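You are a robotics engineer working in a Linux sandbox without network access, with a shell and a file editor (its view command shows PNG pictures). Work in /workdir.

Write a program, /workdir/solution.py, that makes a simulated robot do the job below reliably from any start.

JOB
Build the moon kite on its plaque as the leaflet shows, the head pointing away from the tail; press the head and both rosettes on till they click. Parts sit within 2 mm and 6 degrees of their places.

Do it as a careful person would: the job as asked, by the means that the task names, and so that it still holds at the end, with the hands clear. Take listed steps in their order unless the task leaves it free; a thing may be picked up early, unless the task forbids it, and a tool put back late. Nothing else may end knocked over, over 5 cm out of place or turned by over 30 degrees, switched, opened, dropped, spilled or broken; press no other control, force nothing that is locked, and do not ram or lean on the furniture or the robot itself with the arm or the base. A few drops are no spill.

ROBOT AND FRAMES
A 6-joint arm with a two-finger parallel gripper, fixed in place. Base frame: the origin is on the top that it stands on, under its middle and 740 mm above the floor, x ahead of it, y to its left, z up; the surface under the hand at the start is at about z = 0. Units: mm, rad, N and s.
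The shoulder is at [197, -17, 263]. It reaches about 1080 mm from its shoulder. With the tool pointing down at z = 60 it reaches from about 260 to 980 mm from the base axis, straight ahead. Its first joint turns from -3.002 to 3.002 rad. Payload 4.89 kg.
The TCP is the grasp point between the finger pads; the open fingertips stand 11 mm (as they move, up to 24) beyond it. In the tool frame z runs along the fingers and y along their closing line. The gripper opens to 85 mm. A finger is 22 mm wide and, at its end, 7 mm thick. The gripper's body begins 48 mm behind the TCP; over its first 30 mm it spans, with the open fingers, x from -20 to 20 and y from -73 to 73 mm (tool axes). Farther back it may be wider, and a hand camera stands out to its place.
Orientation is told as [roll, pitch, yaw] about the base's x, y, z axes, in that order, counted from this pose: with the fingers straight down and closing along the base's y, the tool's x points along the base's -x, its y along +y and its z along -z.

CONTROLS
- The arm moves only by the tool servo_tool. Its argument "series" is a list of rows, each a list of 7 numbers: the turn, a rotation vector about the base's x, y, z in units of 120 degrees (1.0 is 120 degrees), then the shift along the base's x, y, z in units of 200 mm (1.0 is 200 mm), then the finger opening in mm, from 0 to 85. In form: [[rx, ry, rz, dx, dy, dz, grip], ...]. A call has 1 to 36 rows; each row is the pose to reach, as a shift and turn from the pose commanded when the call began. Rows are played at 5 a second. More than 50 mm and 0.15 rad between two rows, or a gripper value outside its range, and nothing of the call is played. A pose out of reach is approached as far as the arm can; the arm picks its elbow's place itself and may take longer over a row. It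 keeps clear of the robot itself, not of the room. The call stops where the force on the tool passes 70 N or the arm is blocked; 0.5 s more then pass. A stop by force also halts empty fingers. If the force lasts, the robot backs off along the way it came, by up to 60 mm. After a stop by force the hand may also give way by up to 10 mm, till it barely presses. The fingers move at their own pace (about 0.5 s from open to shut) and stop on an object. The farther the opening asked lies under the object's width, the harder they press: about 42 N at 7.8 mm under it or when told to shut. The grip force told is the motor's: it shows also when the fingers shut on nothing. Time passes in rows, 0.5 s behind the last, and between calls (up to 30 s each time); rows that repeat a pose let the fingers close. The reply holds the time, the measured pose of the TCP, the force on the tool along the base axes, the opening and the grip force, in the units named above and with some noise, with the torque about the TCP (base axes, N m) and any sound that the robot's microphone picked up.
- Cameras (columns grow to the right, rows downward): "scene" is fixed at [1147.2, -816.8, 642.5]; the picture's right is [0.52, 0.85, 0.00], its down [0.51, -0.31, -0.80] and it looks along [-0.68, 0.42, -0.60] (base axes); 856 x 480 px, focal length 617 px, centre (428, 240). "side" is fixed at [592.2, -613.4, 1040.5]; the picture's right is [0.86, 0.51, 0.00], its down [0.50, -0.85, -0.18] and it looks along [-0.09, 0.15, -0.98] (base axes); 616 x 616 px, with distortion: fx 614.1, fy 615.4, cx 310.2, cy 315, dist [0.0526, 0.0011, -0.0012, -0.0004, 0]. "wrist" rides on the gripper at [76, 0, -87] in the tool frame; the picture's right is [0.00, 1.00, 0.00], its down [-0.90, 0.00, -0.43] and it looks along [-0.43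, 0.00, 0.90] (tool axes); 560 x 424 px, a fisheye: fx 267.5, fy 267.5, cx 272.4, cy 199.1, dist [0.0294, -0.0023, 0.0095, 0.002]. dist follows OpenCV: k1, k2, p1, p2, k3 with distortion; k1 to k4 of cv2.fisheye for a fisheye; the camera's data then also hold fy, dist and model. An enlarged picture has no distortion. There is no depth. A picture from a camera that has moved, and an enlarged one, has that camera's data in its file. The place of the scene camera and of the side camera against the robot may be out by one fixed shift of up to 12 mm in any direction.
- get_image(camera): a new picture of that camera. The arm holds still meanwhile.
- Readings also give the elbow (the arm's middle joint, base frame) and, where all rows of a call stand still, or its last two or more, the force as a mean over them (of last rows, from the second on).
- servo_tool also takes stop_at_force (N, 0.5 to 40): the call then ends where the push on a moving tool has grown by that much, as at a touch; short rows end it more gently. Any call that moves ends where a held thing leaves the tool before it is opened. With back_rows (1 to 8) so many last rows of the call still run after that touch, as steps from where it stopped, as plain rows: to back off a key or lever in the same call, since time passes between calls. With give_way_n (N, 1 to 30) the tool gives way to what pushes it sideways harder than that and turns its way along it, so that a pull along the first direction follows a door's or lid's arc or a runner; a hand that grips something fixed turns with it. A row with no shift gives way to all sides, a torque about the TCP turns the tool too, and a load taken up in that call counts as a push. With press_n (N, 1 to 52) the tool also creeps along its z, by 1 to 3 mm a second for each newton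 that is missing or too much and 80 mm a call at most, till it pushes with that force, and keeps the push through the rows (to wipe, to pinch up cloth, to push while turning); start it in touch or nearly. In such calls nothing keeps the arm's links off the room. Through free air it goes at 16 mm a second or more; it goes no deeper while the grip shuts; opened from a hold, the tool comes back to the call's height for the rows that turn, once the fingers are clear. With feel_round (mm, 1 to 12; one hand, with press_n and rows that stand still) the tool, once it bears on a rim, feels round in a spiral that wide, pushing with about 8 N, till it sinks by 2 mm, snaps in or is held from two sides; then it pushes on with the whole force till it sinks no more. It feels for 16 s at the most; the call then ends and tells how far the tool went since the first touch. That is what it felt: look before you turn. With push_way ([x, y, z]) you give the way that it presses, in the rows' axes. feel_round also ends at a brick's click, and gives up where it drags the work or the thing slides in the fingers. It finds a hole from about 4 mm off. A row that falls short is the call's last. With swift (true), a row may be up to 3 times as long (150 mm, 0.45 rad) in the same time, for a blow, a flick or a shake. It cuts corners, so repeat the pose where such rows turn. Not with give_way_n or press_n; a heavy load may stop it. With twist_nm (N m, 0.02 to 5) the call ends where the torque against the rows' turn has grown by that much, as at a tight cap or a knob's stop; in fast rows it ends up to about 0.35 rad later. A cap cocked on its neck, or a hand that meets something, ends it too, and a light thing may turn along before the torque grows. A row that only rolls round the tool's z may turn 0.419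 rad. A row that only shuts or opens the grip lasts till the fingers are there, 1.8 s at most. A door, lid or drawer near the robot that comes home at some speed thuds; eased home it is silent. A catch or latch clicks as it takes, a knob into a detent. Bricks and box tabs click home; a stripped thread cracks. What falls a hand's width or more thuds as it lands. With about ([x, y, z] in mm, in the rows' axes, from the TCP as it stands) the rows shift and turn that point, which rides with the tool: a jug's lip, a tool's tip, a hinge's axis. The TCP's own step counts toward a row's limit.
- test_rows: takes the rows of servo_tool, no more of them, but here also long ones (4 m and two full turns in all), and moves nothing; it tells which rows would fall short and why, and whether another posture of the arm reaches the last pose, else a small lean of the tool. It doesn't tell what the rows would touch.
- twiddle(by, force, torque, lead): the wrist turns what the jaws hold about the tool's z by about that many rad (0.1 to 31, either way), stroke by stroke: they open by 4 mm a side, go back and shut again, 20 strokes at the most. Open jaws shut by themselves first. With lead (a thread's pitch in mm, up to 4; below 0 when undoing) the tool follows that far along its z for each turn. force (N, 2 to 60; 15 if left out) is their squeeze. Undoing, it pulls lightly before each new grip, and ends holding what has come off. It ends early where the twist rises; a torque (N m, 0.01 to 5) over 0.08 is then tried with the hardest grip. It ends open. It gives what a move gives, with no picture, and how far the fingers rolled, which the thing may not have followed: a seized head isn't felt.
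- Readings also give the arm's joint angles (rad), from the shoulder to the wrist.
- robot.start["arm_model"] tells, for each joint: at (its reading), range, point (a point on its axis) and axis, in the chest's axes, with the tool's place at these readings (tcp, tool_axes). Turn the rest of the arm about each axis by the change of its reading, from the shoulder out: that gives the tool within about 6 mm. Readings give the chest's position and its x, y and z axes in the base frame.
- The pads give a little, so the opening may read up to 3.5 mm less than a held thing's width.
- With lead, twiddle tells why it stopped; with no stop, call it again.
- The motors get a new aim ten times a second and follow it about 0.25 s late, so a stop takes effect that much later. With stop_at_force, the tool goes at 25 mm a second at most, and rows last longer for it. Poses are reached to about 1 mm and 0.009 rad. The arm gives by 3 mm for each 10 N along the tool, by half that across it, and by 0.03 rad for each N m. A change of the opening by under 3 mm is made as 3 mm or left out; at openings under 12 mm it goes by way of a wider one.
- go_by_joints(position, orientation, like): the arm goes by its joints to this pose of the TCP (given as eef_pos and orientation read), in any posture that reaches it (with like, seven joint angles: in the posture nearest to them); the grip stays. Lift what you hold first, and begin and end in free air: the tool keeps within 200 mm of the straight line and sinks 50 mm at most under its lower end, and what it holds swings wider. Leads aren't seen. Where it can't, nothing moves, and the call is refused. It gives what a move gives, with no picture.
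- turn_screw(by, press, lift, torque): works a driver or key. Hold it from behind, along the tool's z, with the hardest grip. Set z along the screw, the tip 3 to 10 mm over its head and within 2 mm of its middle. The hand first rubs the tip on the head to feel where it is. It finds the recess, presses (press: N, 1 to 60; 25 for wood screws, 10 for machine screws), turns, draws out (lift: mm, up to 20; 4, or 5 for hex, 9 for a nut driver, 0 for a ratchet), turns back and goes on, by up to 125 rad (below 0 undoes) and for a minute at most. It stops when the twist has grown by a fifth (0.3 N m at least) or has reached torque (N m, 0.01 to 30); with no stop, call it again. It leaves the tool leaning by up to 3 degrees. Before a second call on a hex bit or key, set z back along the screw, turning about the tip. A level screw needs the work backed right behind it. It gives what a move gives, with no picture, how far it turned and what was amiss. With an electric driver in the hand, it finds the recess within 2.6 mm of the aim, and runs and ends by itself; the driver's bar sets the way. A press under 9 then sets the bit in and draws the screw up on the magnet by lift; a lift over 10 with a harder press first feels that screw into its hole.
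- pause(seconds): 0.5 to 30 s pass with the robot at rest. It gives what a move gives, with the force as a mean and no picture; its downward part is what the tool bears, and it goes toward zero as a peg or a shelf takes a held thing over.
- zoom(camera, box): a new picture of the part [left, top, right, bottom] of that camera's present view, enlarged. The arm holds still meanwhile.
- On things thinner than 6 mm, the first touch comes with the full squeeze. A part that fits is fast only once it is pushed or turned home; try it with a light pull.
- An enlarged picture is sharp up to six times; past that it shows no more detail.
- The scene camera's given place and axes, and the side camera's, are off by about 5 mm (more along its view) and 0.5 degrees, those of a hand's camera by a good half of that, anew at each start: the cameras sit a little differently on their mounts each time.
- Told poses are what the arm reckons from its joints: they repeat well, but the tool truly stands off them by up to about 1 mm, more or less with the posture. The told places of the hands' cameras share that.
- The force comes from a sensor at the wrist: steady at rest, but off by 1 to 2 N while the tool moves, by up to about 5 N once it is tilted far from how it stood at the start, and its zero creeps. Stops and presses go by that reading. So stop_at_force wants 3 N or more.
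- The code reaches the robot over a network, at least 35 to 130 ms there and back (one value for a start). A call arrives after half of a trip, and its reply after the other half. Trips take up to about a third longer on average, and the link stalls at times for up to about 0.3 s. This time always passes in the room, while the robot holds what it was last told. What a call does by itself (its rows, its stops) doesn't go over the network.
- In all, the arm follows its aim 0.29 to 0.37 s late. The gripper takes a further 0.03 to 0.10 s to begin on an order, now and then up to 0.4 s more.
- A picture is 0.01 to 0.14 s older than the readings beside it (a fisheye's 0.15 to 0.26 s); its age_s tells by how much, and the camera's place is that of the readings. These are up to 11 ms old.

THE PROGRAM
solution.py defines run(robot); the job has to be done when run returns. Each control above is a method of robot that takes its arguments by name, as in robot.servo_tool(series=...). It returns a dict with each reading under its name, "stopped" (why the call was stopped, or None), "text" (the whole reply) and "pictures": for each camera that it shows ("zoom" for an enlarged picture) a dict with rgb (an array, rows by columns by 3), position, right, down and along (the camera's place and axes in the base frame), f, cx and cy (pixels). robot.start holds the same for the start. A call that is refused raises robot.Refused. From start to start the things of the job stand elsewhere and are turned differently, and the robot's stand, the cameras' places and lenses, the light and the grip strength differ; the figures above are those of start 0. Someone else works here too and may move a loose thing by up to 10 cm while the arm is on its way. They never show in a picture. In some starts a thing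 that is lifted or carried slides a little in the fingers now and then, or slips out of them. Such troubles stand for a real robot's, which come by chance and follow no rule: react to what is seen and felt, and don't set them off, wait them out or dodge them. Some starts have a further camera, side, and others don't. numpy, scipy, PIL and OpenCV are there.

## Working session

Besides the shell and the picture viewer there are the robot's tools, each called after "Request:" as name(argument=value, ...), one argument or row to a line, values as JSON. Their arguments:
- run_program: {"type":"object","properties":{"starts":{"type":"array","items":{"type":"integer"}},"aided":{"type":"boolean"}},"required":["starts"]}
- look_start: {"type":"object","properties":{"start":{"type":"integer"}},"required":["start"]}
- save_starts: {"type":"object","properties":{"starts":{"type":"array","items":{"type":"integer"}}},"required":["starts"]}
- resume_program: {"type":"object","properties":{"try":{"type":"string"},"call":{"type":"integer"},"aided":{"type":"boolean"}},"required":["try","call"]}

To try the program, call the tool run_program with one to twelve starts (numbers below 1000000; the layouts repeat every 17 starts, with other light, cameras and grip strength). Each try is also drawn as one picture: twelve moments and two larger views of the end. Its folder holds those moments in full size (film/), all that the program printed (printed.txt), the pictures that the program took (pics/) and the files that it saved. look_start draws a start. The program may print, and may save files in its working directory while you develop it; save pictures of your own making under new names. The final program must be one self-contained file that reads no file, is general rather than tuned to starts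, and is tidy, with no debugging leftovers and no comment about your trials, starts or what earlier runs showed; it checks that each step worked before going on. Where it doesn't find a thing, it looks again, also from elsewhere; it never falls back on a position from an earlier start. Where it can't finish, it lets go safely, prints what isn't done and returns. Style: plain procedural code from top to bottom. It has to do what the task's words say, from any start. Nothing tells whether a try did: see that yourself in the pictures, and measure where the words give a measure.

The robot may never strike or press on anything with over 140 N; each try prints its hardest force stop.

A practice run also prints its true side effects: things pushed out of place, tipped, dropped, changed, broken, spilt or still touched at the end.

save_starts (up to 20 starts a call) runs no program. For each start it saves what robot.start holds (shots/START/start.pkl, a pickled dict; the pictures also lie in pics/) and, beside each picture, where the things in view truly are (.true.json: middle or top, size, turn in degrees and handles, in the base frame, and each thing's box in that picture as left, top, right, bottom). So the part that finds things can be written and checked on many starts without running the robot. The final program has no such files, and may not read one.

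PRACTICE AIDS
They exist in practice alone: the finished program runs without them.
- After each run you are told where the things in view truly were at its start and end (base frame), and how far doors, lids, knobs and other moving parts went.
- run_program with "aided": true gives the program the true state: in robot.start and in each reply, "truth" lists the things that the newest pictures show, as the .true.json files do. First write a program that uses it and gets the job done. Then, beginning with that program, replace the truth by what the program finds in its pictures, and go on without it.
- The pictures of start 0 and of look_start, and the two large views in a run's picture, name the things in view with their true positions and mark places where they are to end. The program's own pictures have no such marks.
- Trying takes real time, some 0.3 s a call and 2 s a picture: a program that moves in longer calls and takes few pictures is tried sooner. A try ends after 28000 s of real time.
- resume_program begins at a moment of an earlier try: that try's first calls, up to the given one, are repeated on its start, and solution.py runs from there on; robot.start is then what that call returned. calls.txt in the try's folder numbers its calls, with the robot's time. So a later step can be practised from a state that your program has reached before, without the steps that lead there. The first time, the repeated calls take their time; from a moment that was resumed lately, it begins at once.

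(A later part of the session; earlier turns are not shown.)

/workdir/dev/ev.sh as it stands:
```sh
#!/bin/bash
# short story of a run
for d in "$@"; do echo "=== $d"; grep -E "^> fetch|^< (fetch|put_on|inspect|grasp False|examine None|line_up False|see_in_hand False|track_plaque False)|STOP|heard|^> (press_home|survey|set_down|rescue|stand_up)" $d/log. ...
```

Request:
run_program(
  starts=[11,12,13,14,15,16,18,19,20,21,22,23],
)

```text
start 11: the program ran to its end; ended at 257 s after 187 calls; force stops 0; side effects: none; picture: runs/011_start11/film.png
truly, at the start (base frame, mm): kite plaque middle [549.0, -331.0, 26.0], turned -2.0 degrees; crescent tail middle [277.0, -302.0, 21.0], turned 2.0 degrees; kite wing middle [267.0, -407.0, 21.0], turned 1.0 degrees; humming bow middle [790.0, -437.0, 21.0], turned 2.0 degrees; waist piece middle [790.0, -367.0, 21.0], turned 92.0 degrees; rosette middle [751.0, -297.0, 7.0], turned -8.0 degrees; rosette middle [702.0, -526.0, 7.0], turned -176.0 degrees; kite head middle [919.0, -400.0, 7.0], turned 110.0 degrees; leaflet middle [476.0, -42.0, 133.0], turned 7.0 degrees
truly, at the end (base frame, mm): kite plaque middle [549.0, -331.0, 26.0], turned -2.0 degrees; crescent tail middle [547.0, -390.0, 33.0], turned -2.0 degrees; kite wing middle [550.0, -308.0, 33.0], turned -2.0 degrees; humming bow middle [551.0, -257.0, 33.0], turned -2.0 degrees; waist piece middle [548.0, -362.0, 39.0], turned 178.0 degrees; rosette middle [547.0, -411.0, 49.0], turned -8.0 degrees; rosette middle [549.0, -313.0, 49.0], turned -176.0 degrees; kite head middle [552.0, -239.0, 43.0], turned -2.0 degrees; leaflet middle [476.0, -42.0, 133.0], turned 7.0 degrees
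The kite is built.
n: fetch 7, put_on False 0, descents 7, survey 1, press_home 0, snaps 3, stops 1, leant 0 {' snap'}

start 12: the program ran to its end; ended at 249 s after 184 calls; force stops 0; side effects: none; picture: runs/011_start12/film.png
truly, at the start (base frame, mm): kite plaque middle [496.0, -322.0, 26.0], turned -84.0 degrees; crescent tail middle [236.0, -288.0, 21.0], turned -3.0 degrees; kite wing middle [230.0, -416.0, 21.0], turned -2.0 degrees; humming bow middle [740.0, -437.0, 21.0], turned 2.0 degrees; waist piece middle [740.0, -367.0, 21.0], turned 92.0 degrees; rosette middle [885.0, -251.0, 7.0], turned 178.0 degrees; rosette middle [803.0, -512.0, 7.0], turned 160.0 degrees; kite head middle [743.0, -499.0, 7.0], turned -95.0 degrees; leaflet middle [502.0, -32.0, 133.0], turned -4.0 degrees
truly, at the end (base frame, mm): kite plaque middle [495.0, -322.0, 26.0], turned -84.0 degrees; crescent tail middle [438.0, -329.0, 33.0], turned -84.0 degrees; kite wing middle [520.0, -320.0, 33.0], turned -84.0 degrees; humming bow middle [570.0, -315.0, 33.0], turned -84.0 degrees; waist piece middle [465.0, -326.0, 39.0], turned 96.0 degrees; rosette middle [513.0, -321.0, 49.0], turned 178.0 degrees; rosette middle [416.0, -330.0, 49.0], turned 160.0 degrees; kite head middle [588.0, -313.0, 43.0], turned -84.0 degrees; leaflet middle [502.0, -32.0, 133.0], turned -4.0 degrees
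The kite is built.
n: fetch 7, put_on False 0, descents 7, survey 1, press_home 0, snaps 3, stops 1, leant 0 {' snap'}

start 13: the program ran to its end; ended at 278 s after 201 calls; force stops 0; side effects: none; picture: runs/011_start13/film.png
truly, at the start (base frame, mm): kite plaque middle [526.0, -325.0, 26.0], turned 0.0 degrees; crescent tail middle [280.0, -299.0, 21.0], turned 4.0 degrees; kite wing middle [280.0, -416.0, 21.0], turned -2.0 degrees; humming bow middle [790.0, -437.0, 21.0], turned 2.0 degrees; waist piece middle [790.0, -367.0, 21.0], turned 92.0 degrees; rosette middle [500.0, -535.0, 7.0], turned 109.0 degrees; rosette middle [859.0, -310.0, 7.0], turned -32.0 degrees; kite head middle [716.0, -527.0, 7.0], turned 166.0 degrees; leaflet middle [500.0, -24.0, 133.0], turned 0.0 degrees
truly, at the end (base frame, mm): kite plaque middle [526.0, -325.0, 26.0], turned 0.0 degrees; crescent tail middle [527.0, -383.0, 33.0], turned 0.0 degrees; kite wing middle [526.0, -301.0, 33.0], turned 0.0 degrees; humming bow middle [526.0, -250.0, 33.0], turned 0.0 degrees; waist piece middle [526.0, -356.0, 39.0], turned -180.0 degrees; rosette middle [526.0, -307.0, 49.0], turned 109.0 degrees; rosette middle [526.0, -405.0, 49.0], turned -32.0 degrees; kite head middle [525.0, -232.0, 43.0], turned 0.0 degrees; leaflet middle [500.0, -24.0, 133.0], turned 0.0 degrees
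The kite is built.
n: fetch 7, put_on False 0, descents 8, survey 1, press_home 1, snaps 3, stops 2, leant 0 {' snap'}

start 14: the program ran to its end; ended at 250 s after 196 calls; force stops 0; side effects: none; picture: runs/011_start14/film.png
truly, at the start (base frame, mm): kite plaque middle [539.0, -337.0, 26.0], turned -2.0 degrees; crescent tail middle [281.0, -312.0, 21.0], turned 7.0 degrees; kite wing middle [280.0, -416.0, 21.0], turned -2.0 degrees; humming bow middle [790.0, -437.0, 21.0], turned 2.0 degrees; waist piece middle [791.0, -360.0, 21.0], turned 92.0 degrees; rosette middle [736.0, -308.0, 7.0], turned 87.0 degrees; rosette middle [727.0, -225.0, 7.0], turned -167.0 degrees; kite head middle [777.0, -235.0, 7.0], turned -10.0 degrees; leaflet middle [494.0, -62.0, 133.0], turned -7.0 degrees
truly, at the end (base frame, mm): kite plaque middle [539.0, -337.0, 26.0], turned -2.0 degrees; crescent tail middle [537.0, -395.0, 33.0], turned -2.0 degrees; kite wing middle [541.0, -313.0, 33.0], turned -2.0 degrees; humming bow middle [542.0, -262.0, 33.0], turned -2.0 degrees; waist piece middle [538.0, -368.0, 39.0], turned 178.0 degrees; rosette middle [537.0, -417.0, 49.0], turned 87.0 degrees; rosette middle [540.0, -319.0, 49.0], turned -168.0 degrees; kite head middle [543.0, -244.0, 43.0], turned -2.0 degrees; leaflet middle [494.0, -62.0, 133.0], turned -7.0 degrees
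The kite is built.
n: fetch 7, put_on False 0, descents 8, survey 1, press_home 1, snaps 3, stops 2, leant 0 {' snap'}

start 15: the program ran to its end; ended at 309 s after 233 calls; force stops 0; side effects: none; picture: runs/011_start15/film.png
truly, at the start (base frame, mm): kite plaque middle [543.0, -308.0, 26.0], turned 4.0 degrees; crescent tail middle [287.0, -296.0, 21.0], turned 1.0 degrees; kite wing middle [280.0, -416.0, 21.0], turned -2.0 degrees; humming bow middle [790.0, -437.0, 21.0], turned 2.0 degrees; waist piece middle [790.0, -367.0, 21.0], turned 92.0 degrees; rosette middle [870.0, -275.0, 7.0], turned -14.0 degrees; rosette middle [752.0, -275.0, 7.0], turned -144.0 degrees; kite head middle [655.0, -539.0, 7.0], turned 112.0 degrees
truly, at the end (base frame, mm): kite plaque middle [543.0, -308.0, 26.0], turned 4.0 degrees; crescent tail middle [547.0, -366.0, 33.0], turned 4.0 degrees; kite wing middle [542.0, -284.0, 33.0], turned 4.0 degrees; humming bow middle [539.0, -233.0, 33.0], turned 4.0 degrees; waist piece middle [546.0, -339.0, 39.0], turned 4.0 degrees; rosette middle [542.0, -290.0, 49.0], turned -14.0 degrees; rosette middle [548.0, -388.0, 49.0], turned -143.0 degrees; kite head middle [537.0, -215.0, 44.0], turned 4.0 degrees; leaflet middle [496.0, -18.0, 133.0], turned 0.0 degrees
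The kite is built.
n: fetch 8, put_on False 0, descents 8, survey 1, press_home 0, snaps 3, stops 1, leant 0 {' snap'}

start 16: the program ran to its end; ended at 279 s after 217 calls; force stops 0; side effects: none; picture: runs/011_start16/film.png
truly, at the start (base frame, mm): kite plaque middle [546.0, -218.0, 26.0], turned 7.0 degrees; crescent tail middle [279.0, -211.0, 21.0], turned 3.0 degrees; kite wing middle [280.0, -316.0, 21.0], turned -2.0 degrees; humming bow middle [790.0, -337.0, 21.0], turned 2.0 degrees; waist piece middle [790.0, -267.0, 21.0], turned 92.0 degrees; rosette middle [735.0, -207.0, 7.0], turned -88.0 degrees; rosette middle [676.0, -481.0, 7.0], turned 9.0 degrees; kite head middle [672.0, -414.0, 7.0], turned 67.0 degrees; leaflet middle [556.0, 37.0, 133.0], turned -2.0 degrees
truly, at the end (base frame, mm): kite plaque middle [546.0, -218.0, 26.0], turned 7.0 degrees; crescent tail middle [553.0, -276.0, 33.0], turned 7.0 degrees; kite wing middle [543.0, -194.0, 33.0], turned 7.0 degrees; humming bow middle [537.0, -143.0, 33.0], turned 7.0 degrees; waist piece middle [549.0, -248.0, 39.0], turned 7.0 degrees; rosette middle [555.0, -297.0, 49.0], turned -87.0 degrees; rosette middle [544.0, -200.0, 49.0], turned 9.0 degrees; kite head middle [535.0, -126.0, 43.0], turned 7.0 degrees; leaflet middle [556.0, 37.0, 133.0], turned -2.0 degrees
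The kite is built.
n: fetch 8, put_on False 1, descents 8, survey 1, press_home 1, snaps 3, stops 3, leant 0 {' snap'}

start 18: the program ran to its end; ended at 247 s after 194 calls; force stops 0; side effects: none; picture: runs/011_start18/film.png
truly, at the start (base frame, mm): kite plaque middle [559.0, -214.0, 26.0], turned -3.0 degrees; crescent tail middle [279.0, -205.0, 21.0], turned 0.0 degrees; kite wing middle [303.0, -312.0, 21.0], turned 3.0 degrees; humming bow middle [790.0, -337.0, 21.0], turned 2.0 degrees; waist piece middle [790.0, -267.0, 21.0], turned 92.0 degrees; rosette middle [807.0, -475.0, 7.0], turned 143.0 degrees; rosette middle [937.0, -208.0, 7.0], turned -126.0 degrees; kite head middle [692.0, -405.0, 7.0], turned -76.0 degrees; leaflet middle [598.0, 66.0, 133.0], turned -3.0 degrees
truly, at the end (base frame, mm): kite plaque middle [559.0, -214.0, 26.0], turned -3.0 degrees; crescent tail middle [556.0, -273.0, 33.0], turned -3.0 degrees; kite wing middle [560.0, -190.0, 33.0], turned -3.0 degrees; humming bow middle [563.0, -139.0, 33.0], turned -3.0 degrees; waist piece middle [557.0, -245.0, 39.0], turned 177.0 degrees; rosette middle [560.0, -196.0, 49.0], turned 143.0 degrees; rosette middle [554.0, -294.0, 49.0], turned -126.0 degrees; kite head middle [564.0, -122.0, 43.0], turned -4.0 degrees; leaflet middle [598.0, 66.0, 133.0], turned -3.0 degrees
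The kite is built.
n: fetch 8, put_on False 1, descents 7, survey 1, press_home 0, snaps 3, stops 2, leant 0 {' snap'}

start 19: the program ran to its end; ended at 272 s after 205 calls; force stops 1, the hardest at 70 N; side effects: none; picture: runs/011_start19/film.png
truly, at the start (base frame, mm): kite plaque middle [530.0, -364.0, 26.0], turned -2.0 degrees; crescent tail middle [278.0, -314.0, 21.0], turned -2.0 degrees; kite wing middle [280.0, -416.0, 21.0], turned -2.0 degrees; humming bow middle [790.0, -437.0, 21.0], turned 2.0 degrees; waist piece middle [790.0, -367.0, 21.0], turned 92.0 degrees; rosette middle [877.0, -287.0, 7.0], turned -134.0 degrees; rosette middle [772.0, -286.0, 7.0], turned 78.0 degrees; kite head middle [788.0, -496.0, 7.0], turned -125.0 degrees
truly, at the end (base frame, mm): kite plaque middle [530.0, -364.0, 26.0], turned -2.0 degrees; crescent tail middle [527.0, -423.0, 33.0], turned -2.0 degrees; kite wing middle [531.0, -340.0, 33.0], turned -3.0 degrees; humming bow middle [533.0, -289.0, 33.0], turned -3.0 degrees; waist piece middle [528.0, -395.0, 39.0], turned 177.0 degrees; rosette middle [530.0, -346.0, 49.0], turned -134.0 degrees; rosette middle [526.0, -444.0, 49.0], turned 81.0 degrees; kite head middle [534.0, -271.0, 43.0], turned -3.0 degrees; leaflet middle [608.0, -53.0, 133.0], turned -1.0 degrees
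The kite is built.
n: fetch 8, put_on False 1, descents 8, survey 1, press_home 1, snaps 3, stops 4, leant 0 {' snap | stops so far: 1, the hardest at 70 N'}

start 20: the program ran to its end; ended at 322 s after 213 calls; force stops 0; side effects: none; picture: runs/011_start20/film.png
truly, at the start (base frame, mm): kite plaque middle [560.0, -323.0, 26.0], turned -179.0 degrees; crescent tail middle [280.0, -258.0, 21.0], turned 8.0 degrees; kite wing middle [280.0, -366.0, 21.0], turned -2.0 degrees; humming bow middle [790.0, -387.0, 21.0], turned 2.0 degrees; waist piece middle [790.0, -305.0, 21.0], turned 92.0 degrees; rosette middle [776.0, -493.0, 7.0], turned -88.0 degrees; rosette middle [748.0, -118.0, 7.0], turned -67.0 degrees; kite head middle [927.0, -371.0, 7.0], turned 131.0 degrees; leaflet middle [463.0, -73.0, 133.0], turned 1.0 degrees
truly, at the end (base frame, mm): kite plaque middle [560.0, -324.0, 26.0], turned -179.0 degrees; crescent tail middle [559.0, -265.0, 33.0], turned -179.0 degrees; kite wing middle [560.0, -347.0, 33.0], turned -179.0 degrees; humming bow middle [561.0, -398.0, 33.0], turned -179.0 degrees; waist piece middle [559.0, -292.0, 39.0], turned -179.0 degrees; rosette middle [559.0, -244.0, 49.0], turned -88.0 degrees; rosette middle [560.0, -342.0, 49.0], turned -68.0 degrees; kite head middle [561.0, -416.0, 43.0], turned -179.0 degrees; leaflet middle [463.0, -73.0, 133.0], turned 1.0 degrees
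The kite is built.
n: fetch 8, put_on False 1, descents 7, survey 1, press_home 0, snaps 3, stops 2, leant 0 {' snap'}

start 21: the program ran to its end; ended at 234 s after 179 calls; force stops 0; side effects: none; picture: runs/011_start21/film.png
truly, at the start (base frame, mm): kite plaque middle [483.0, -335.0, 26.0], turned -1.0 degrees; crescent tail middle [228.0, -288.0, 21.0], turned 2.0 degrees; kite wing middle [230.0, -416.0, 21.0], turned -2.0 degrees; humming bow middle [740.0, -437.0, 21.0], turned 2.0 degrees; waist piece middle [740.0, -367.0, 21.0], turned 92.0 degrees; rosette middle [650.0, -366.0, 7.0], turned 7.0 degrees; rosette middle [700.0, -521.0, 7.0], turned 9.0 degrees; kite head middle [587.0, -530.0, 7.0], turned 11.0 degrees; leaflet middle [564.0, -64.0, 133.0], turned -6.0 degrees
truly, at the end (base frame, mm): kite plaque middle [483.0, -335.0, 26.0], turned -1.0 degrees; crescent tail middle [482.0, -394.0, 33.0], turned -1.0 degrees; kite wing middle [483.0, -311.0, 33.0], turned -1.0 degrees; humming bow middle [484.0, -260.0, 33.0], turned -1.0 degrees; waist piece middle [483.0, -366.0, 39.0], turned 179.0 degrees; rosette middle [482.0, -415.0, 49.0], turned 7.0 degrees; rosette middle [483.0, -317.0, 49.0], turned 9.0 degrees; kite head middle [484.0, -242.0, 43.0], turned -1.0 degrees; leaflet middle [564.0, -64.0, 133.0], turned -6.0 degrees
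The kite is built.
n: fetch 7, put_on False 0, descents 7, survey 1, press_home 0, snaps 3, stops 1, leant 0 {' snap'}

start 22: the program ran to its end; ended at 287 s after 192 calls; force stops 0; side effects: none; picture: runs/011_start22/film.png
truly, at the start (base frame, mm): kite plaque middle [501.0, -319.0, 26.0], turned -175.0 degrees; crescent tail middle [224.0, -238.0, 21.0], turned 6.0 degrees; kite wing middle [230.0, -366.0, 21.0], turned -2.0 degrees; humming bow middle [740.0, -387.0, 21.0], turned 2.0 degrees; waist piece middle [740.0, -317.0, 21.0], turned 92.0 degrees; rosette middle [664.0, -230.0, 7.0], turned 44.0 degrees; rosette middle [668.0, -315.0, 7.0], turned 157.0 degrees; kite head middle [808.0, -112.0, 7.0], turned 4.0 degrees; leaflet middle [514.0, 18.0, 133.0], turned -3.0 degrees
truly, at the end (base frame, mm): kite plaque middle [501.0, -319.0, 26.0], turned -175.0 degrees; crescent tail middle [495.0, -261.0, 33.0], turned -175.0 degrees; kite wing middle [503.0, -343.0, 33.0], turned -174.0 degrees; humming bow middle [507.0, -394.0, 33.0], turned -175.0 degrees; waist piece middle [497.0, -288.0, 39.0], turned 5.0 degrees; rosette middle [502.0, -337.0, 49.0], turned 45.0 degrees; rosette middle [493.0, -239.0, 49.0], turned 157.0 degrees; kite head middle [509.0, -411.0, 43.0], turned -174.0 degrees; leaflet middle [514.0, 18.0, 133.0], turned -3.0 degrees
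The kite is built.
n: fetch 7, put_on False 0, descents 7, survey 1, press_home 0, snaps 3, stops 2, leant 0 {' snap'}

start 23: the program ran to its end; ended at 254 s after 196 calls; force stops 0; side effects: none; picture: runs/011_start23/film.png
truly, at the start (base frame, mm): kite plaque middle [549.0, -370.0, 26.0], turned -7.0 degrees; crescent tail middle [286.0, -291.0, 21.0], turned -5.0 degrees; kite wing middle [280.0, -416.0, 21.0], turned -2.0 degrees; humming bow middle [790.0, -437.0, 21.0], turned 2.0 degrees; waist piece middle [790.0, -367.0, 21.0], turned 92.0 degrees; rosette middle [860.0, -289.0, 7.0], turned 127.0 degrees; rosette middle [902.0, -184.0, 7.0], turned -21.0 degrees; kite head middle [784.0, -211.0, 7.0], turned -126.0 degrees; leaflet middle [600.0, -58.0, 133.0], turned -3.0 degrees
truly, at the end (base frame, mm): kite plaque middle [549.0, -370.0, 26.0], turned -7.0 degrees; crescent tail middle [541.0, -428.0, 33.0], turned -7.0 degrees; kite wing middle [552.0, -346.0, 33.0], turned -7.0 degrees; humming bow middle [559.0, -296.0, 33.0], turned -7.0 degrees; waist piece middle [545.0, -401.0, 39.0], turned 173.0 degrees; rosette middle [539.0, -449.0, 49.0], turned 127.0 degrees; rosette middle [551.0, -352.0, 49.0], turned -23.0 degrees; kite head middle [561.0, -278.0, 43.0], turned -7.0 degrees; leaflet middle [600.0, -58.0, 133.0], turned -3.0 degrees
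The kite is built.
n: fetch 8, put_on False 1, descents 7, survey 1, press_home 0, snaps 3, stops 2, leant 0 {' snap'}
```

```bash
cd /workdir; W=170 dev/ev.sh runs/011_start{15,16,19,22} | grep -v "heard: snap\|put_on True"; grep -n -B12 -A8 "hardest at 70" runs/011_start19/log.txt | head -60 | cut -c1-330
```

```text
=== runs/011_start15
> survey
> fetch tail (0, -80, 36)
< fetch (287.20 -317.80 23.85 | 0.00 0.00 1.16) cpu 0.8
< inspect (548.28 -388.13 35.81 | 0.19 -0.33 3.99) cpu 0.1
> fetch wing (0, 18, 36)
< fetch (279.35 -421.96 23.95 | 0.00 0.00 -1.73) cpu 0.7
< inspect (541.63 -290.06 36.33 | -2.00 -0.48 4.06) cpu 0.1
> fetch waist (0, -31, 42)
< fetch (789.44 -367.39 23.77 | 0.00 0.00 2.19) cpu 0.9
< inspect (545.16 -338.41 41.95 | 0.08 0.15 94.05) cpu 0.1
> fetch rosette (0, -80, 56)
< fetch (750.85 -274.79 13.19 | 0.00 0.00 0.00) cpu 0.3
< inspect (547.54 -387.45 56.28 | -0.12 0.05 3.97) cpu 0.1
> fetch rosette (0, 18, 56)
< fetch (869.54 -275.21 13.16 | 0.00 0.00 0.00) cpu 0.4
< inspect (541.14 -289.79 56.11 | 0.05 -0.07 3.95) cpu 0.2
> fetch bow (0, 84, 36)
< fetch (789.22 -428.31 24.19 | 0.00 0.00 2.11) cpu 1.1
< inspect (537.24 -224.37 37.12 | 0.49 0.13 3.96) cpu 0.2
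> fetch head (0, 84, 50)
< fetch (662.47 -536.28 13.62 | 0.00 0.00 112.29) cpu 1.0
< track_plaque False cpu 0.5
< track_plaque False cpu 0.4
< track_plaque False cpu 0.4
< track_plaque False cpu 0.4
< inspect None cpu 1.0
> fetch head (0, 84, 50)
< fetch (533.04 -168.48 26.65 | -29.07 -8.82 -11.84) cpu 1.2
< track_plaque False cpu 0.4
  c219 servo_tool 9 {'stop_at_force': 8} t291 [538.2, -230.7, 71.2] [0.007, -0.38, 1.63] F [-0.3, 1.2, 2.4] STOP stopped in row 7: the force on the tool changed by as muc
< inspect (537.76 -225.36 50.50 | 3.02 0.13 4.30) cpu 0.1
=== runs/011_start16
> survey
> fetch tail (0, -80, 36)
< fetch (280.04 -231.76 23.94 | 0.00 0.00 3.04) cpu 1.2
< inspect (555.33 -296.66 35.95 | 0.39 -0.12 6.84) cpu 0.1
> fetch wing (0, 18, 36)
< fetch (279.78 -321.56 23.85 | 0.00 0.00 -1.97) cpu 0.9
< inspect (543.53 -199.85 36.21 | -1.55 -0.48 6.87) cpu 0.1
> fetch waist (0, -31, 42)
  c68 servo_tool 4  t91 [790.1, -266.9, 83.8] [0.0, 0.002, -0.146] F [-0.6, -0.1, 0.2] STOP stopped in row 4: the held thing left the tool; the commanded pose is  g 27.2 
< fetch (789.75 -267.04 23.69 | 0.00 0.00 1.98) cpu 0.9
< line_up False cpu 0.0
< put_on False cpu 0.0
> fetch waist (0, -31, 42)
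< fetch (790.12 -265.22 23.77 | 0.00 0.00 4.04) cpu 0.9
< inspect (549.16 -247.61 41.85 | 0.13 -0.06 96.68) cpu 0.1
> fetch rosette (0, -80, 56)
< fetch (735.13 -207.07 13.50 | 0.00 0.00 0.00) cpu 0.3
< inspect (555.19 -296.67 55.87 | -0.00 -0.06 6.66) cpu 0.1
> fetch rosette (0, 18, 56)
< fetch (723.99 -517.13 13.42 | 0.00 0.00 -0.00) cpu 0.5
< inspect (543.49 -199.54 56.05 | 0.06 -0.10 6.71) cpu 0.1
> fetch bow (0, 84, 36)
< fetch (789.85 -327.89 23.83 | 0.00 0.00 1.95) cpu 1.1
< inspect (535.83 -134.04 36.11 | 0.61 -0.08 6.66) cpu 0.1
> fetch head (0, 84, 50)
< fetch (679.44 -417.26 13.48 | 0.00 0.00 67.15) cpu 1.4
< track_plaque False cpu 0.5
< track_plaque False cpu 0.4
  c189 servo_tool 9 {'stop_at_force': 8} t244 [536.0, -134.5, 69.7] [-0.004, 0.005, -1.451] F [-1.4, -0.5, 2.1] STOP stopped in row 7: the force on the tool changed by as
< inspect (535.86 -133.97 54.74 | -0.50 -0.45 7.03) cpu 0.1
> press_home (0, 84, 50)
  c205 servo_tool 7 {'stop_at_force': 8} t263 [535.9, -134.1, 78.2] [0.002, 0.002, -1.45] F [-0.8, -0.9, 1.3] STOP stopped in row 7: the force on the tool changed by as m
< inspect (535.93 -133.73 50.26 | 0.09 -0.31 7.01) cpu 0.1
=== runs/011_start19
> survey
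> fetch tail (0, -80, 36)
  c23 servo_tool 3  t34 [277.3, -335.8, 39.2] [-0.002, 0.004, -0.031] F [-0.5, -0.5, -0.1] STOP stopped in row 1: the force on the tool passed its limit at 70 N (the  g 4
  c24 servo_tool 4  t36 [277.2, -335.5, 83.1] [-0.004, 0.004, -0.031] F [0.0, -0.3, -0.8] STOP stopped in row 4: the held thing left the tool; the commanded pose is  g 35
< fetch (277.36 -335.77 23.63 | 0.00 0.00 -1.78) cpu 1.0
< line_up False cpu 0.0
< put_on False cpu 0.0
> fetch tail (0, -80, 36)
< fetch (277.45 -336.84 24.01 | 0.00 0.00 -1.66) cpu 1.0
< inspect (526.35 -444.18 35.96 | 0.34 -0.14 -2.21) cpu 0.1
> fetch wing (0, 18, 36)
< fetch (279.80 -422.07 23.85 | 0.00 0.00 -1.93) cpu 0.8
< inspect (530.07 -346.30 36.28 | -1.85 -0.49 -2.41) cpu 0.1
> fetch waist (0, -31, 42)
< fetch (790.02 -367.19 23.76 | 0.00 0.00 2.05) cpu 0.9
< inspect (528.47 -394.88 42.07 | -0.02 0.01 87.43) cpu 0.1
> fetch rosette (0, -80, 56)
< fetch (771.81 -286.55 13.43 | 0.00 0.00 -0.00) cpu 0.3
< inspect (525.97 -443.99 56.31 | -0.05 -0.06 -2.46) cpu 0.2
> fetch rosette (0, 18, 56)
< fetch (876.77 -286.88 13.68 | 0.00 0.00 -0.00) cpu 0.4
< inspect (530.19 -345.95 56.19 | 0.07 -0.11 -2.44) cpu 0.1
> fetch bow (0, 84, 36)
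< fetch (790.09 -428.23 23.78 | 0.00 0.00 2.00) cpu 1.4
< inspect (533.24 -280.22 36.53 | 0.48 -0.04 -3.17) cpu 0.2
> fetch head (0, 84, 50)
< fetch (780.85 -491.50 13.63 | 0.00 0.00 -125.06) cpu 1.5
  c177 servo_tool 9 {'stop_at_force': 8} t237 [533.2, -279.9, 69.8] [0.003, -0.007, 1.112] F [-1.3, 0.1, 2.2] STOP stopped in row 7: the force on the tool changed by as m
< inspect (533.46 -280.02 54.47 | -1.10 -0.08 -2.61) cpu 0.1
> press_home (0, 84, 50)
  c193 servo_tool 7 {'stop_at_force': 8} t256 [534.1, -280.4, 78.4] [0.0, 0.002, 1.112] F [-0.2, 0.2, 1.9] STOP stopped in row 7: the force on the tool changed by as much
< inspect (533.54 -280.35 49.65 | -1.01 0.07 -2.88) cpu 0.1
=== runs/011_start22
> survey
> fetch tail (0, -80, 36)
< fetch (225.43 -259.23 23.78 | 0.00 0.00 6.77) cpu 1.0
< inspect (492.20 -239.17 35.85 | 0.32 -0.26 -174.33) cpu 0.1
> fetch wing (0, 18, 36)
< fetch (229.06 -371.78 23.83 | 0.00 0.00 -1.61) cpu 0.9
< inspect (501.47 -336.81 36.37 | -2.00 -0.46 -173.88) cpu 0.1
> fetch waist (0, -31, 42)
< fetch (738.81 -317.70 23.76 | 0.00 0.00 2.35) cpu 0.9
< inspect (496.01 -287.84 41.91 | -0.11 -0.01 -84.13) cpu 0.1
> fetch rosette (0, -80, 56)
< fetch (666.58 -315.52 13.62 | 0.00 0.00 0.00) cpu 0.3
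  c104 servo_tool 9 {'stop_at_force': 8} t163 [495.8, -239.4, 71.6] [0.002, 0.262, -0.003] F [0.0, 0.3, 0.7] STOP stopped in row 8: the force on the tool changed by as mu
< inspect (491.69 -239.67 56.10 | -0.13 -0.03 -174.24) cpu 0.1
> fetch rosette (0, 18, 56)
< fetch (663.05 -230.32 13.16 | 0.00 0.00 0.00) cpu 0.3
< inspect (500.82 -337.15 55.90 | -0.07 -0.05 -174.24) cpu 0.2
> fetch bow (0, 84, 36)
< fetch (738.98 -378.67 23.98 | 0.00 0.00 2.30) cpu 1.1
< inspect (507.67 -402.20 36.49 | 0.73 -0.11 -174.37) cpu 0.2
> fetch head (0, 84, 50)
< fetch (806.85 -121.60 13.30 | 0.00 0.00 4.48) cpu 1.1
  c178 servo_tool 9 {'stop_at_force': 8} t269 [507.4, -402.2, 68.5] [-0.004, 0.011, 1.895] F [0.8, 0.7, 1.9] STOP stopped in row 7: the force on the tool changed by as mu
< inspect (508.05 -402.95 49.90 | 0.02 -0.43 -173.91) cpu 0.2
29-< sightings ['(268.84 -334.87 24.00 | 0.00 0.00 -8.00)'] cpu 0.6
30-> examine tail (0, -80, 36)
31-  c17 servo_tool 10  t29 [268.4, -334.9, 109.2] [-0.004, 0.003, -0.139] F [0.2, -0.2, -0.2]  g 85.1 0.1 
32-  c18 zoom {'camera': 'wrist', 'box': [177, 33, 407, 312]}
33-  fit#2 tail (277.36 -335.99 23.74 | 0.22 -0.26 -1.81) share 0.79 d [ 3.81  0.37 -0.26  0.22 -0.25  2.19] f444
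34-  c19 servo_tool 4  t30 [277.5, -336.2, 70.5] [-0.002, 0.004, -0.031] F [-0.8, 0.3, 0.5]  g 62.0 0.0 
35-  c20 zoom {'camera': 'wrist', 'box': [210, 43, 411, 323]}
36-  fit#3 tail (277.36 -335.77 23.63 | 0.20 -0.16 -1.78) share 0.86 d [ 2.56 -0.89 -0.11  0.2  -0.16  2.22] f443
37-< examine ['(277.36 -335.77 23.63 | 0.00 0.00 -1.78)', [[0, -0.4, 0, 47.6], 0.0]] cpu 0.3
38-> grasp tail ((0, -0.4, 0, 47.6), np.float64(0.0))
39-  c21 servo_tool 1  t32 [277.6, -336.4, 54.6] [-0.002, 0.004, -0.031] F [-0.2, -0.6, 0.2]  g 62.0 0.1 
40-  c22 servo_tool 5 {'stop_at_force': 5} t33 [277.4, -336.3, 39.0] [-0.004, 0.004, -0.031] F [-0.3, -0.3, 0.4]  g 62.0 0.0 
41:  c23 servo_tool 3  t34 [277.3, -335.8, 39.2] [-0.002, 0.004, -0.031] F [-0.5, -0.5, -0.1] STOP stopped in row 1: the force on the tool passed its limit at 70 N (the  g 47.5 42.8 stops so far: 1, the hardest at 70 N
42:  c24 servo_tool 4  t36 [277.2, -335.5, 83.1] [-0.004, 0.004, -0.031] F [0.0, -0.3, -0.8] STOP stopped in row 4: the held thing left the tool; the commanded pose is  g 35.3 0.1 stops so far: 1, the hardest at 70 N
43-< grasp True cpu 0.0
44-< fetch (277.36 -335.77 23.63 | 0.00 0.00 -1.78) cpu 1.0
45-> put_on tail (0, -80, 36)
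46-> line_up tail (0, -80, 36)
47-> off_seat tail (0, -80, 36)
48-< off_seat [-253.48   97.65   31.53   -0.     -0.      0.01] cpu 0.0
49-< line_up False cpu 0.0
50-< put_on False cpu 0.0
51-> fetch tail (0, -80, 36)
52-> sightings tail
53-< sightings [] cpu 0.7
54-> examine tail (0, -80, 36)
55:  c25 servo_tool 1  t38 [277.5, -335.4, 92.3] [-0.002, 0.005, -0.031] F [-0.7, -0.4, -0.6]  g 85.1 0.1 stops so far: 1, the hardest at 70 N
56:  c26 servo_tool 3  t39 [277.1, -335.2, 115.5] [0.004, 0.0, -0.031] F [-0.5, -0.6, -1.1]  g 85.1 0.0 stops so far: 1, the hardest at 70 N
57-  c27 zoom {'camera': 'wrist', 'box': [177, 33, 406, 312]}
58-  fit#4 tail (277.37 -336.65 23.76 | 0.29 -0.27 -1.68) share 0.81 d [ 8.2   0.65 -6.24  0.3  -0.27  2.32] f445
59:  c28 servo_tool 4  t41 [277.4, -337.2, 70.9] [-0.002, -0.002, -0.031] F [-0.3, -0.3, 0.3]  g 62.0 0.0 stops so far: 1, the hardest at 70 N
60-  c29 zoom {'camera': 'wrist', 'box': [210, 43, 411, 323]}
61-  fit#5 tail (277.45 -336.84 24.01 | 0.19 -0.17 -1.66) share 0.84 d [ 3.01 -1.57  0.25  0.19 -0.16  2.34] f443
62-< examine ['(277.45 -336.84 24.01 | 0.00 0.00 -1.66)', [[0, -0.4, 0, 47.6], 0.0]] cpu 0.3
63-> grasp tail ((0, -0.4, 0, 47.6), np.float64(0.0))
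64:  c30 servo_tool 1  t42 [277.4, -337.3, 55.0] [0.0, -0.002, -0.03] F [-0.5, 0.0, 0.3]  g 62.0 0.1 stops so far: 1, the hardest at 70 N
65:  c31 servo_tool 5 {'stop_at_force': 5} t44 [277.4, -337.5, 38.7] [-0.002, -0.002, -0.031] F [-0.2, -0.1, 0.4]  g 62.0 0.1 stops so far: 1, the hardest at 70 N
66:  c32 servo_tool 3  t45 [277.4, -337.5, 38.7] [-0.002, -0.002, -0.031] F [-0.2, 0.1, 0.5]  g 47.5 42.8 stops so far: 1, the hardest at 70 N
67:  c33 servo_tool 4  t47 [277.5, -336.9, 82.3] [-0.002, -0.002, -0.031] F [-0.3, -0.2, -0.6]  g 47.5 43.2 stops so far: 1, the hardest at 70 N
68-< grasp True cpu 0.0
69-< fetch (277.45 -336.84 24.01 | 0.00 0.00 -1.66) cpu 1.0
70-> put_on tail (0, -80, 36)
71-> line_up tail (0, -80, 36)
72-> off_seat tail (0, -80, 36)
73-< off_seat [-253.15   96.93   31.61   -0.      0.      0.01] cpu 0.0
74:  c34 servo_tool 12  t50 [526.9, -444.5, 82.3] [-0.004, -0.005, -0.04] F [-0.6, 0.0, -0.5]  g 47.5 42.3 stops so far: 1, the hardest at 70 N
75:  c35 servo_tool 4  t51 [526.8, -444.3, 75.6] [-0.004, -0.005, -0.04] F [-0.6, -0.2, -0.3]  g 47.5 42.9 stops so far: 1, the hardest at 70 N
76-> track_plaque
77-  c36 get_image {'camera': 'wrist'}
78-  fit#6 plaque (529.62 -364.05 0.12 | 0.02 -0.06 -2.46) share 0.35 d [-0.13 -0.1   0.12  0.02 -0.06 -0.02] f268
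79-< track_plaque True cpu 0.1
80-> see_in_hand tail
81-  c37 zoom {'camera': 'wrist', 'box': [205, 43, 442, 353]}
82-  fit#7 tail (526.76 -444.41 60.78 | 0.02 -0.24 -2.30) share 0.68 d [-0.11 -0.76 -0.13  0.06 -0.06 -0.14] f372
83-< see_in_hand True cpu 0.1
84-> off_seat tail (0, -80, 36)
85-< off_seat [ 0.67 -0.39 24.7  -0.   -0.    0.  ] cpu 0.0
86-< line_up True cpu 0.1
87:  c38 servo_tool 2  t53 [526.0, -443.8, 75.6] [-0.004, -0.005, -0.04] F [-0.2, -0.6, 0.2]  g 47.5 42.8 stops so far: 1, the hardest at 70 N
88:  c39 servo_tool 14 {'stop_at_force': 8} t56 [526.3, -444.2, 51.7] [-0.002, -0.005, -0.04] F [-0.4, 0.3, 3.2]  g 47.5 43.0 stops so far: 1, the hardest at 70 N
```

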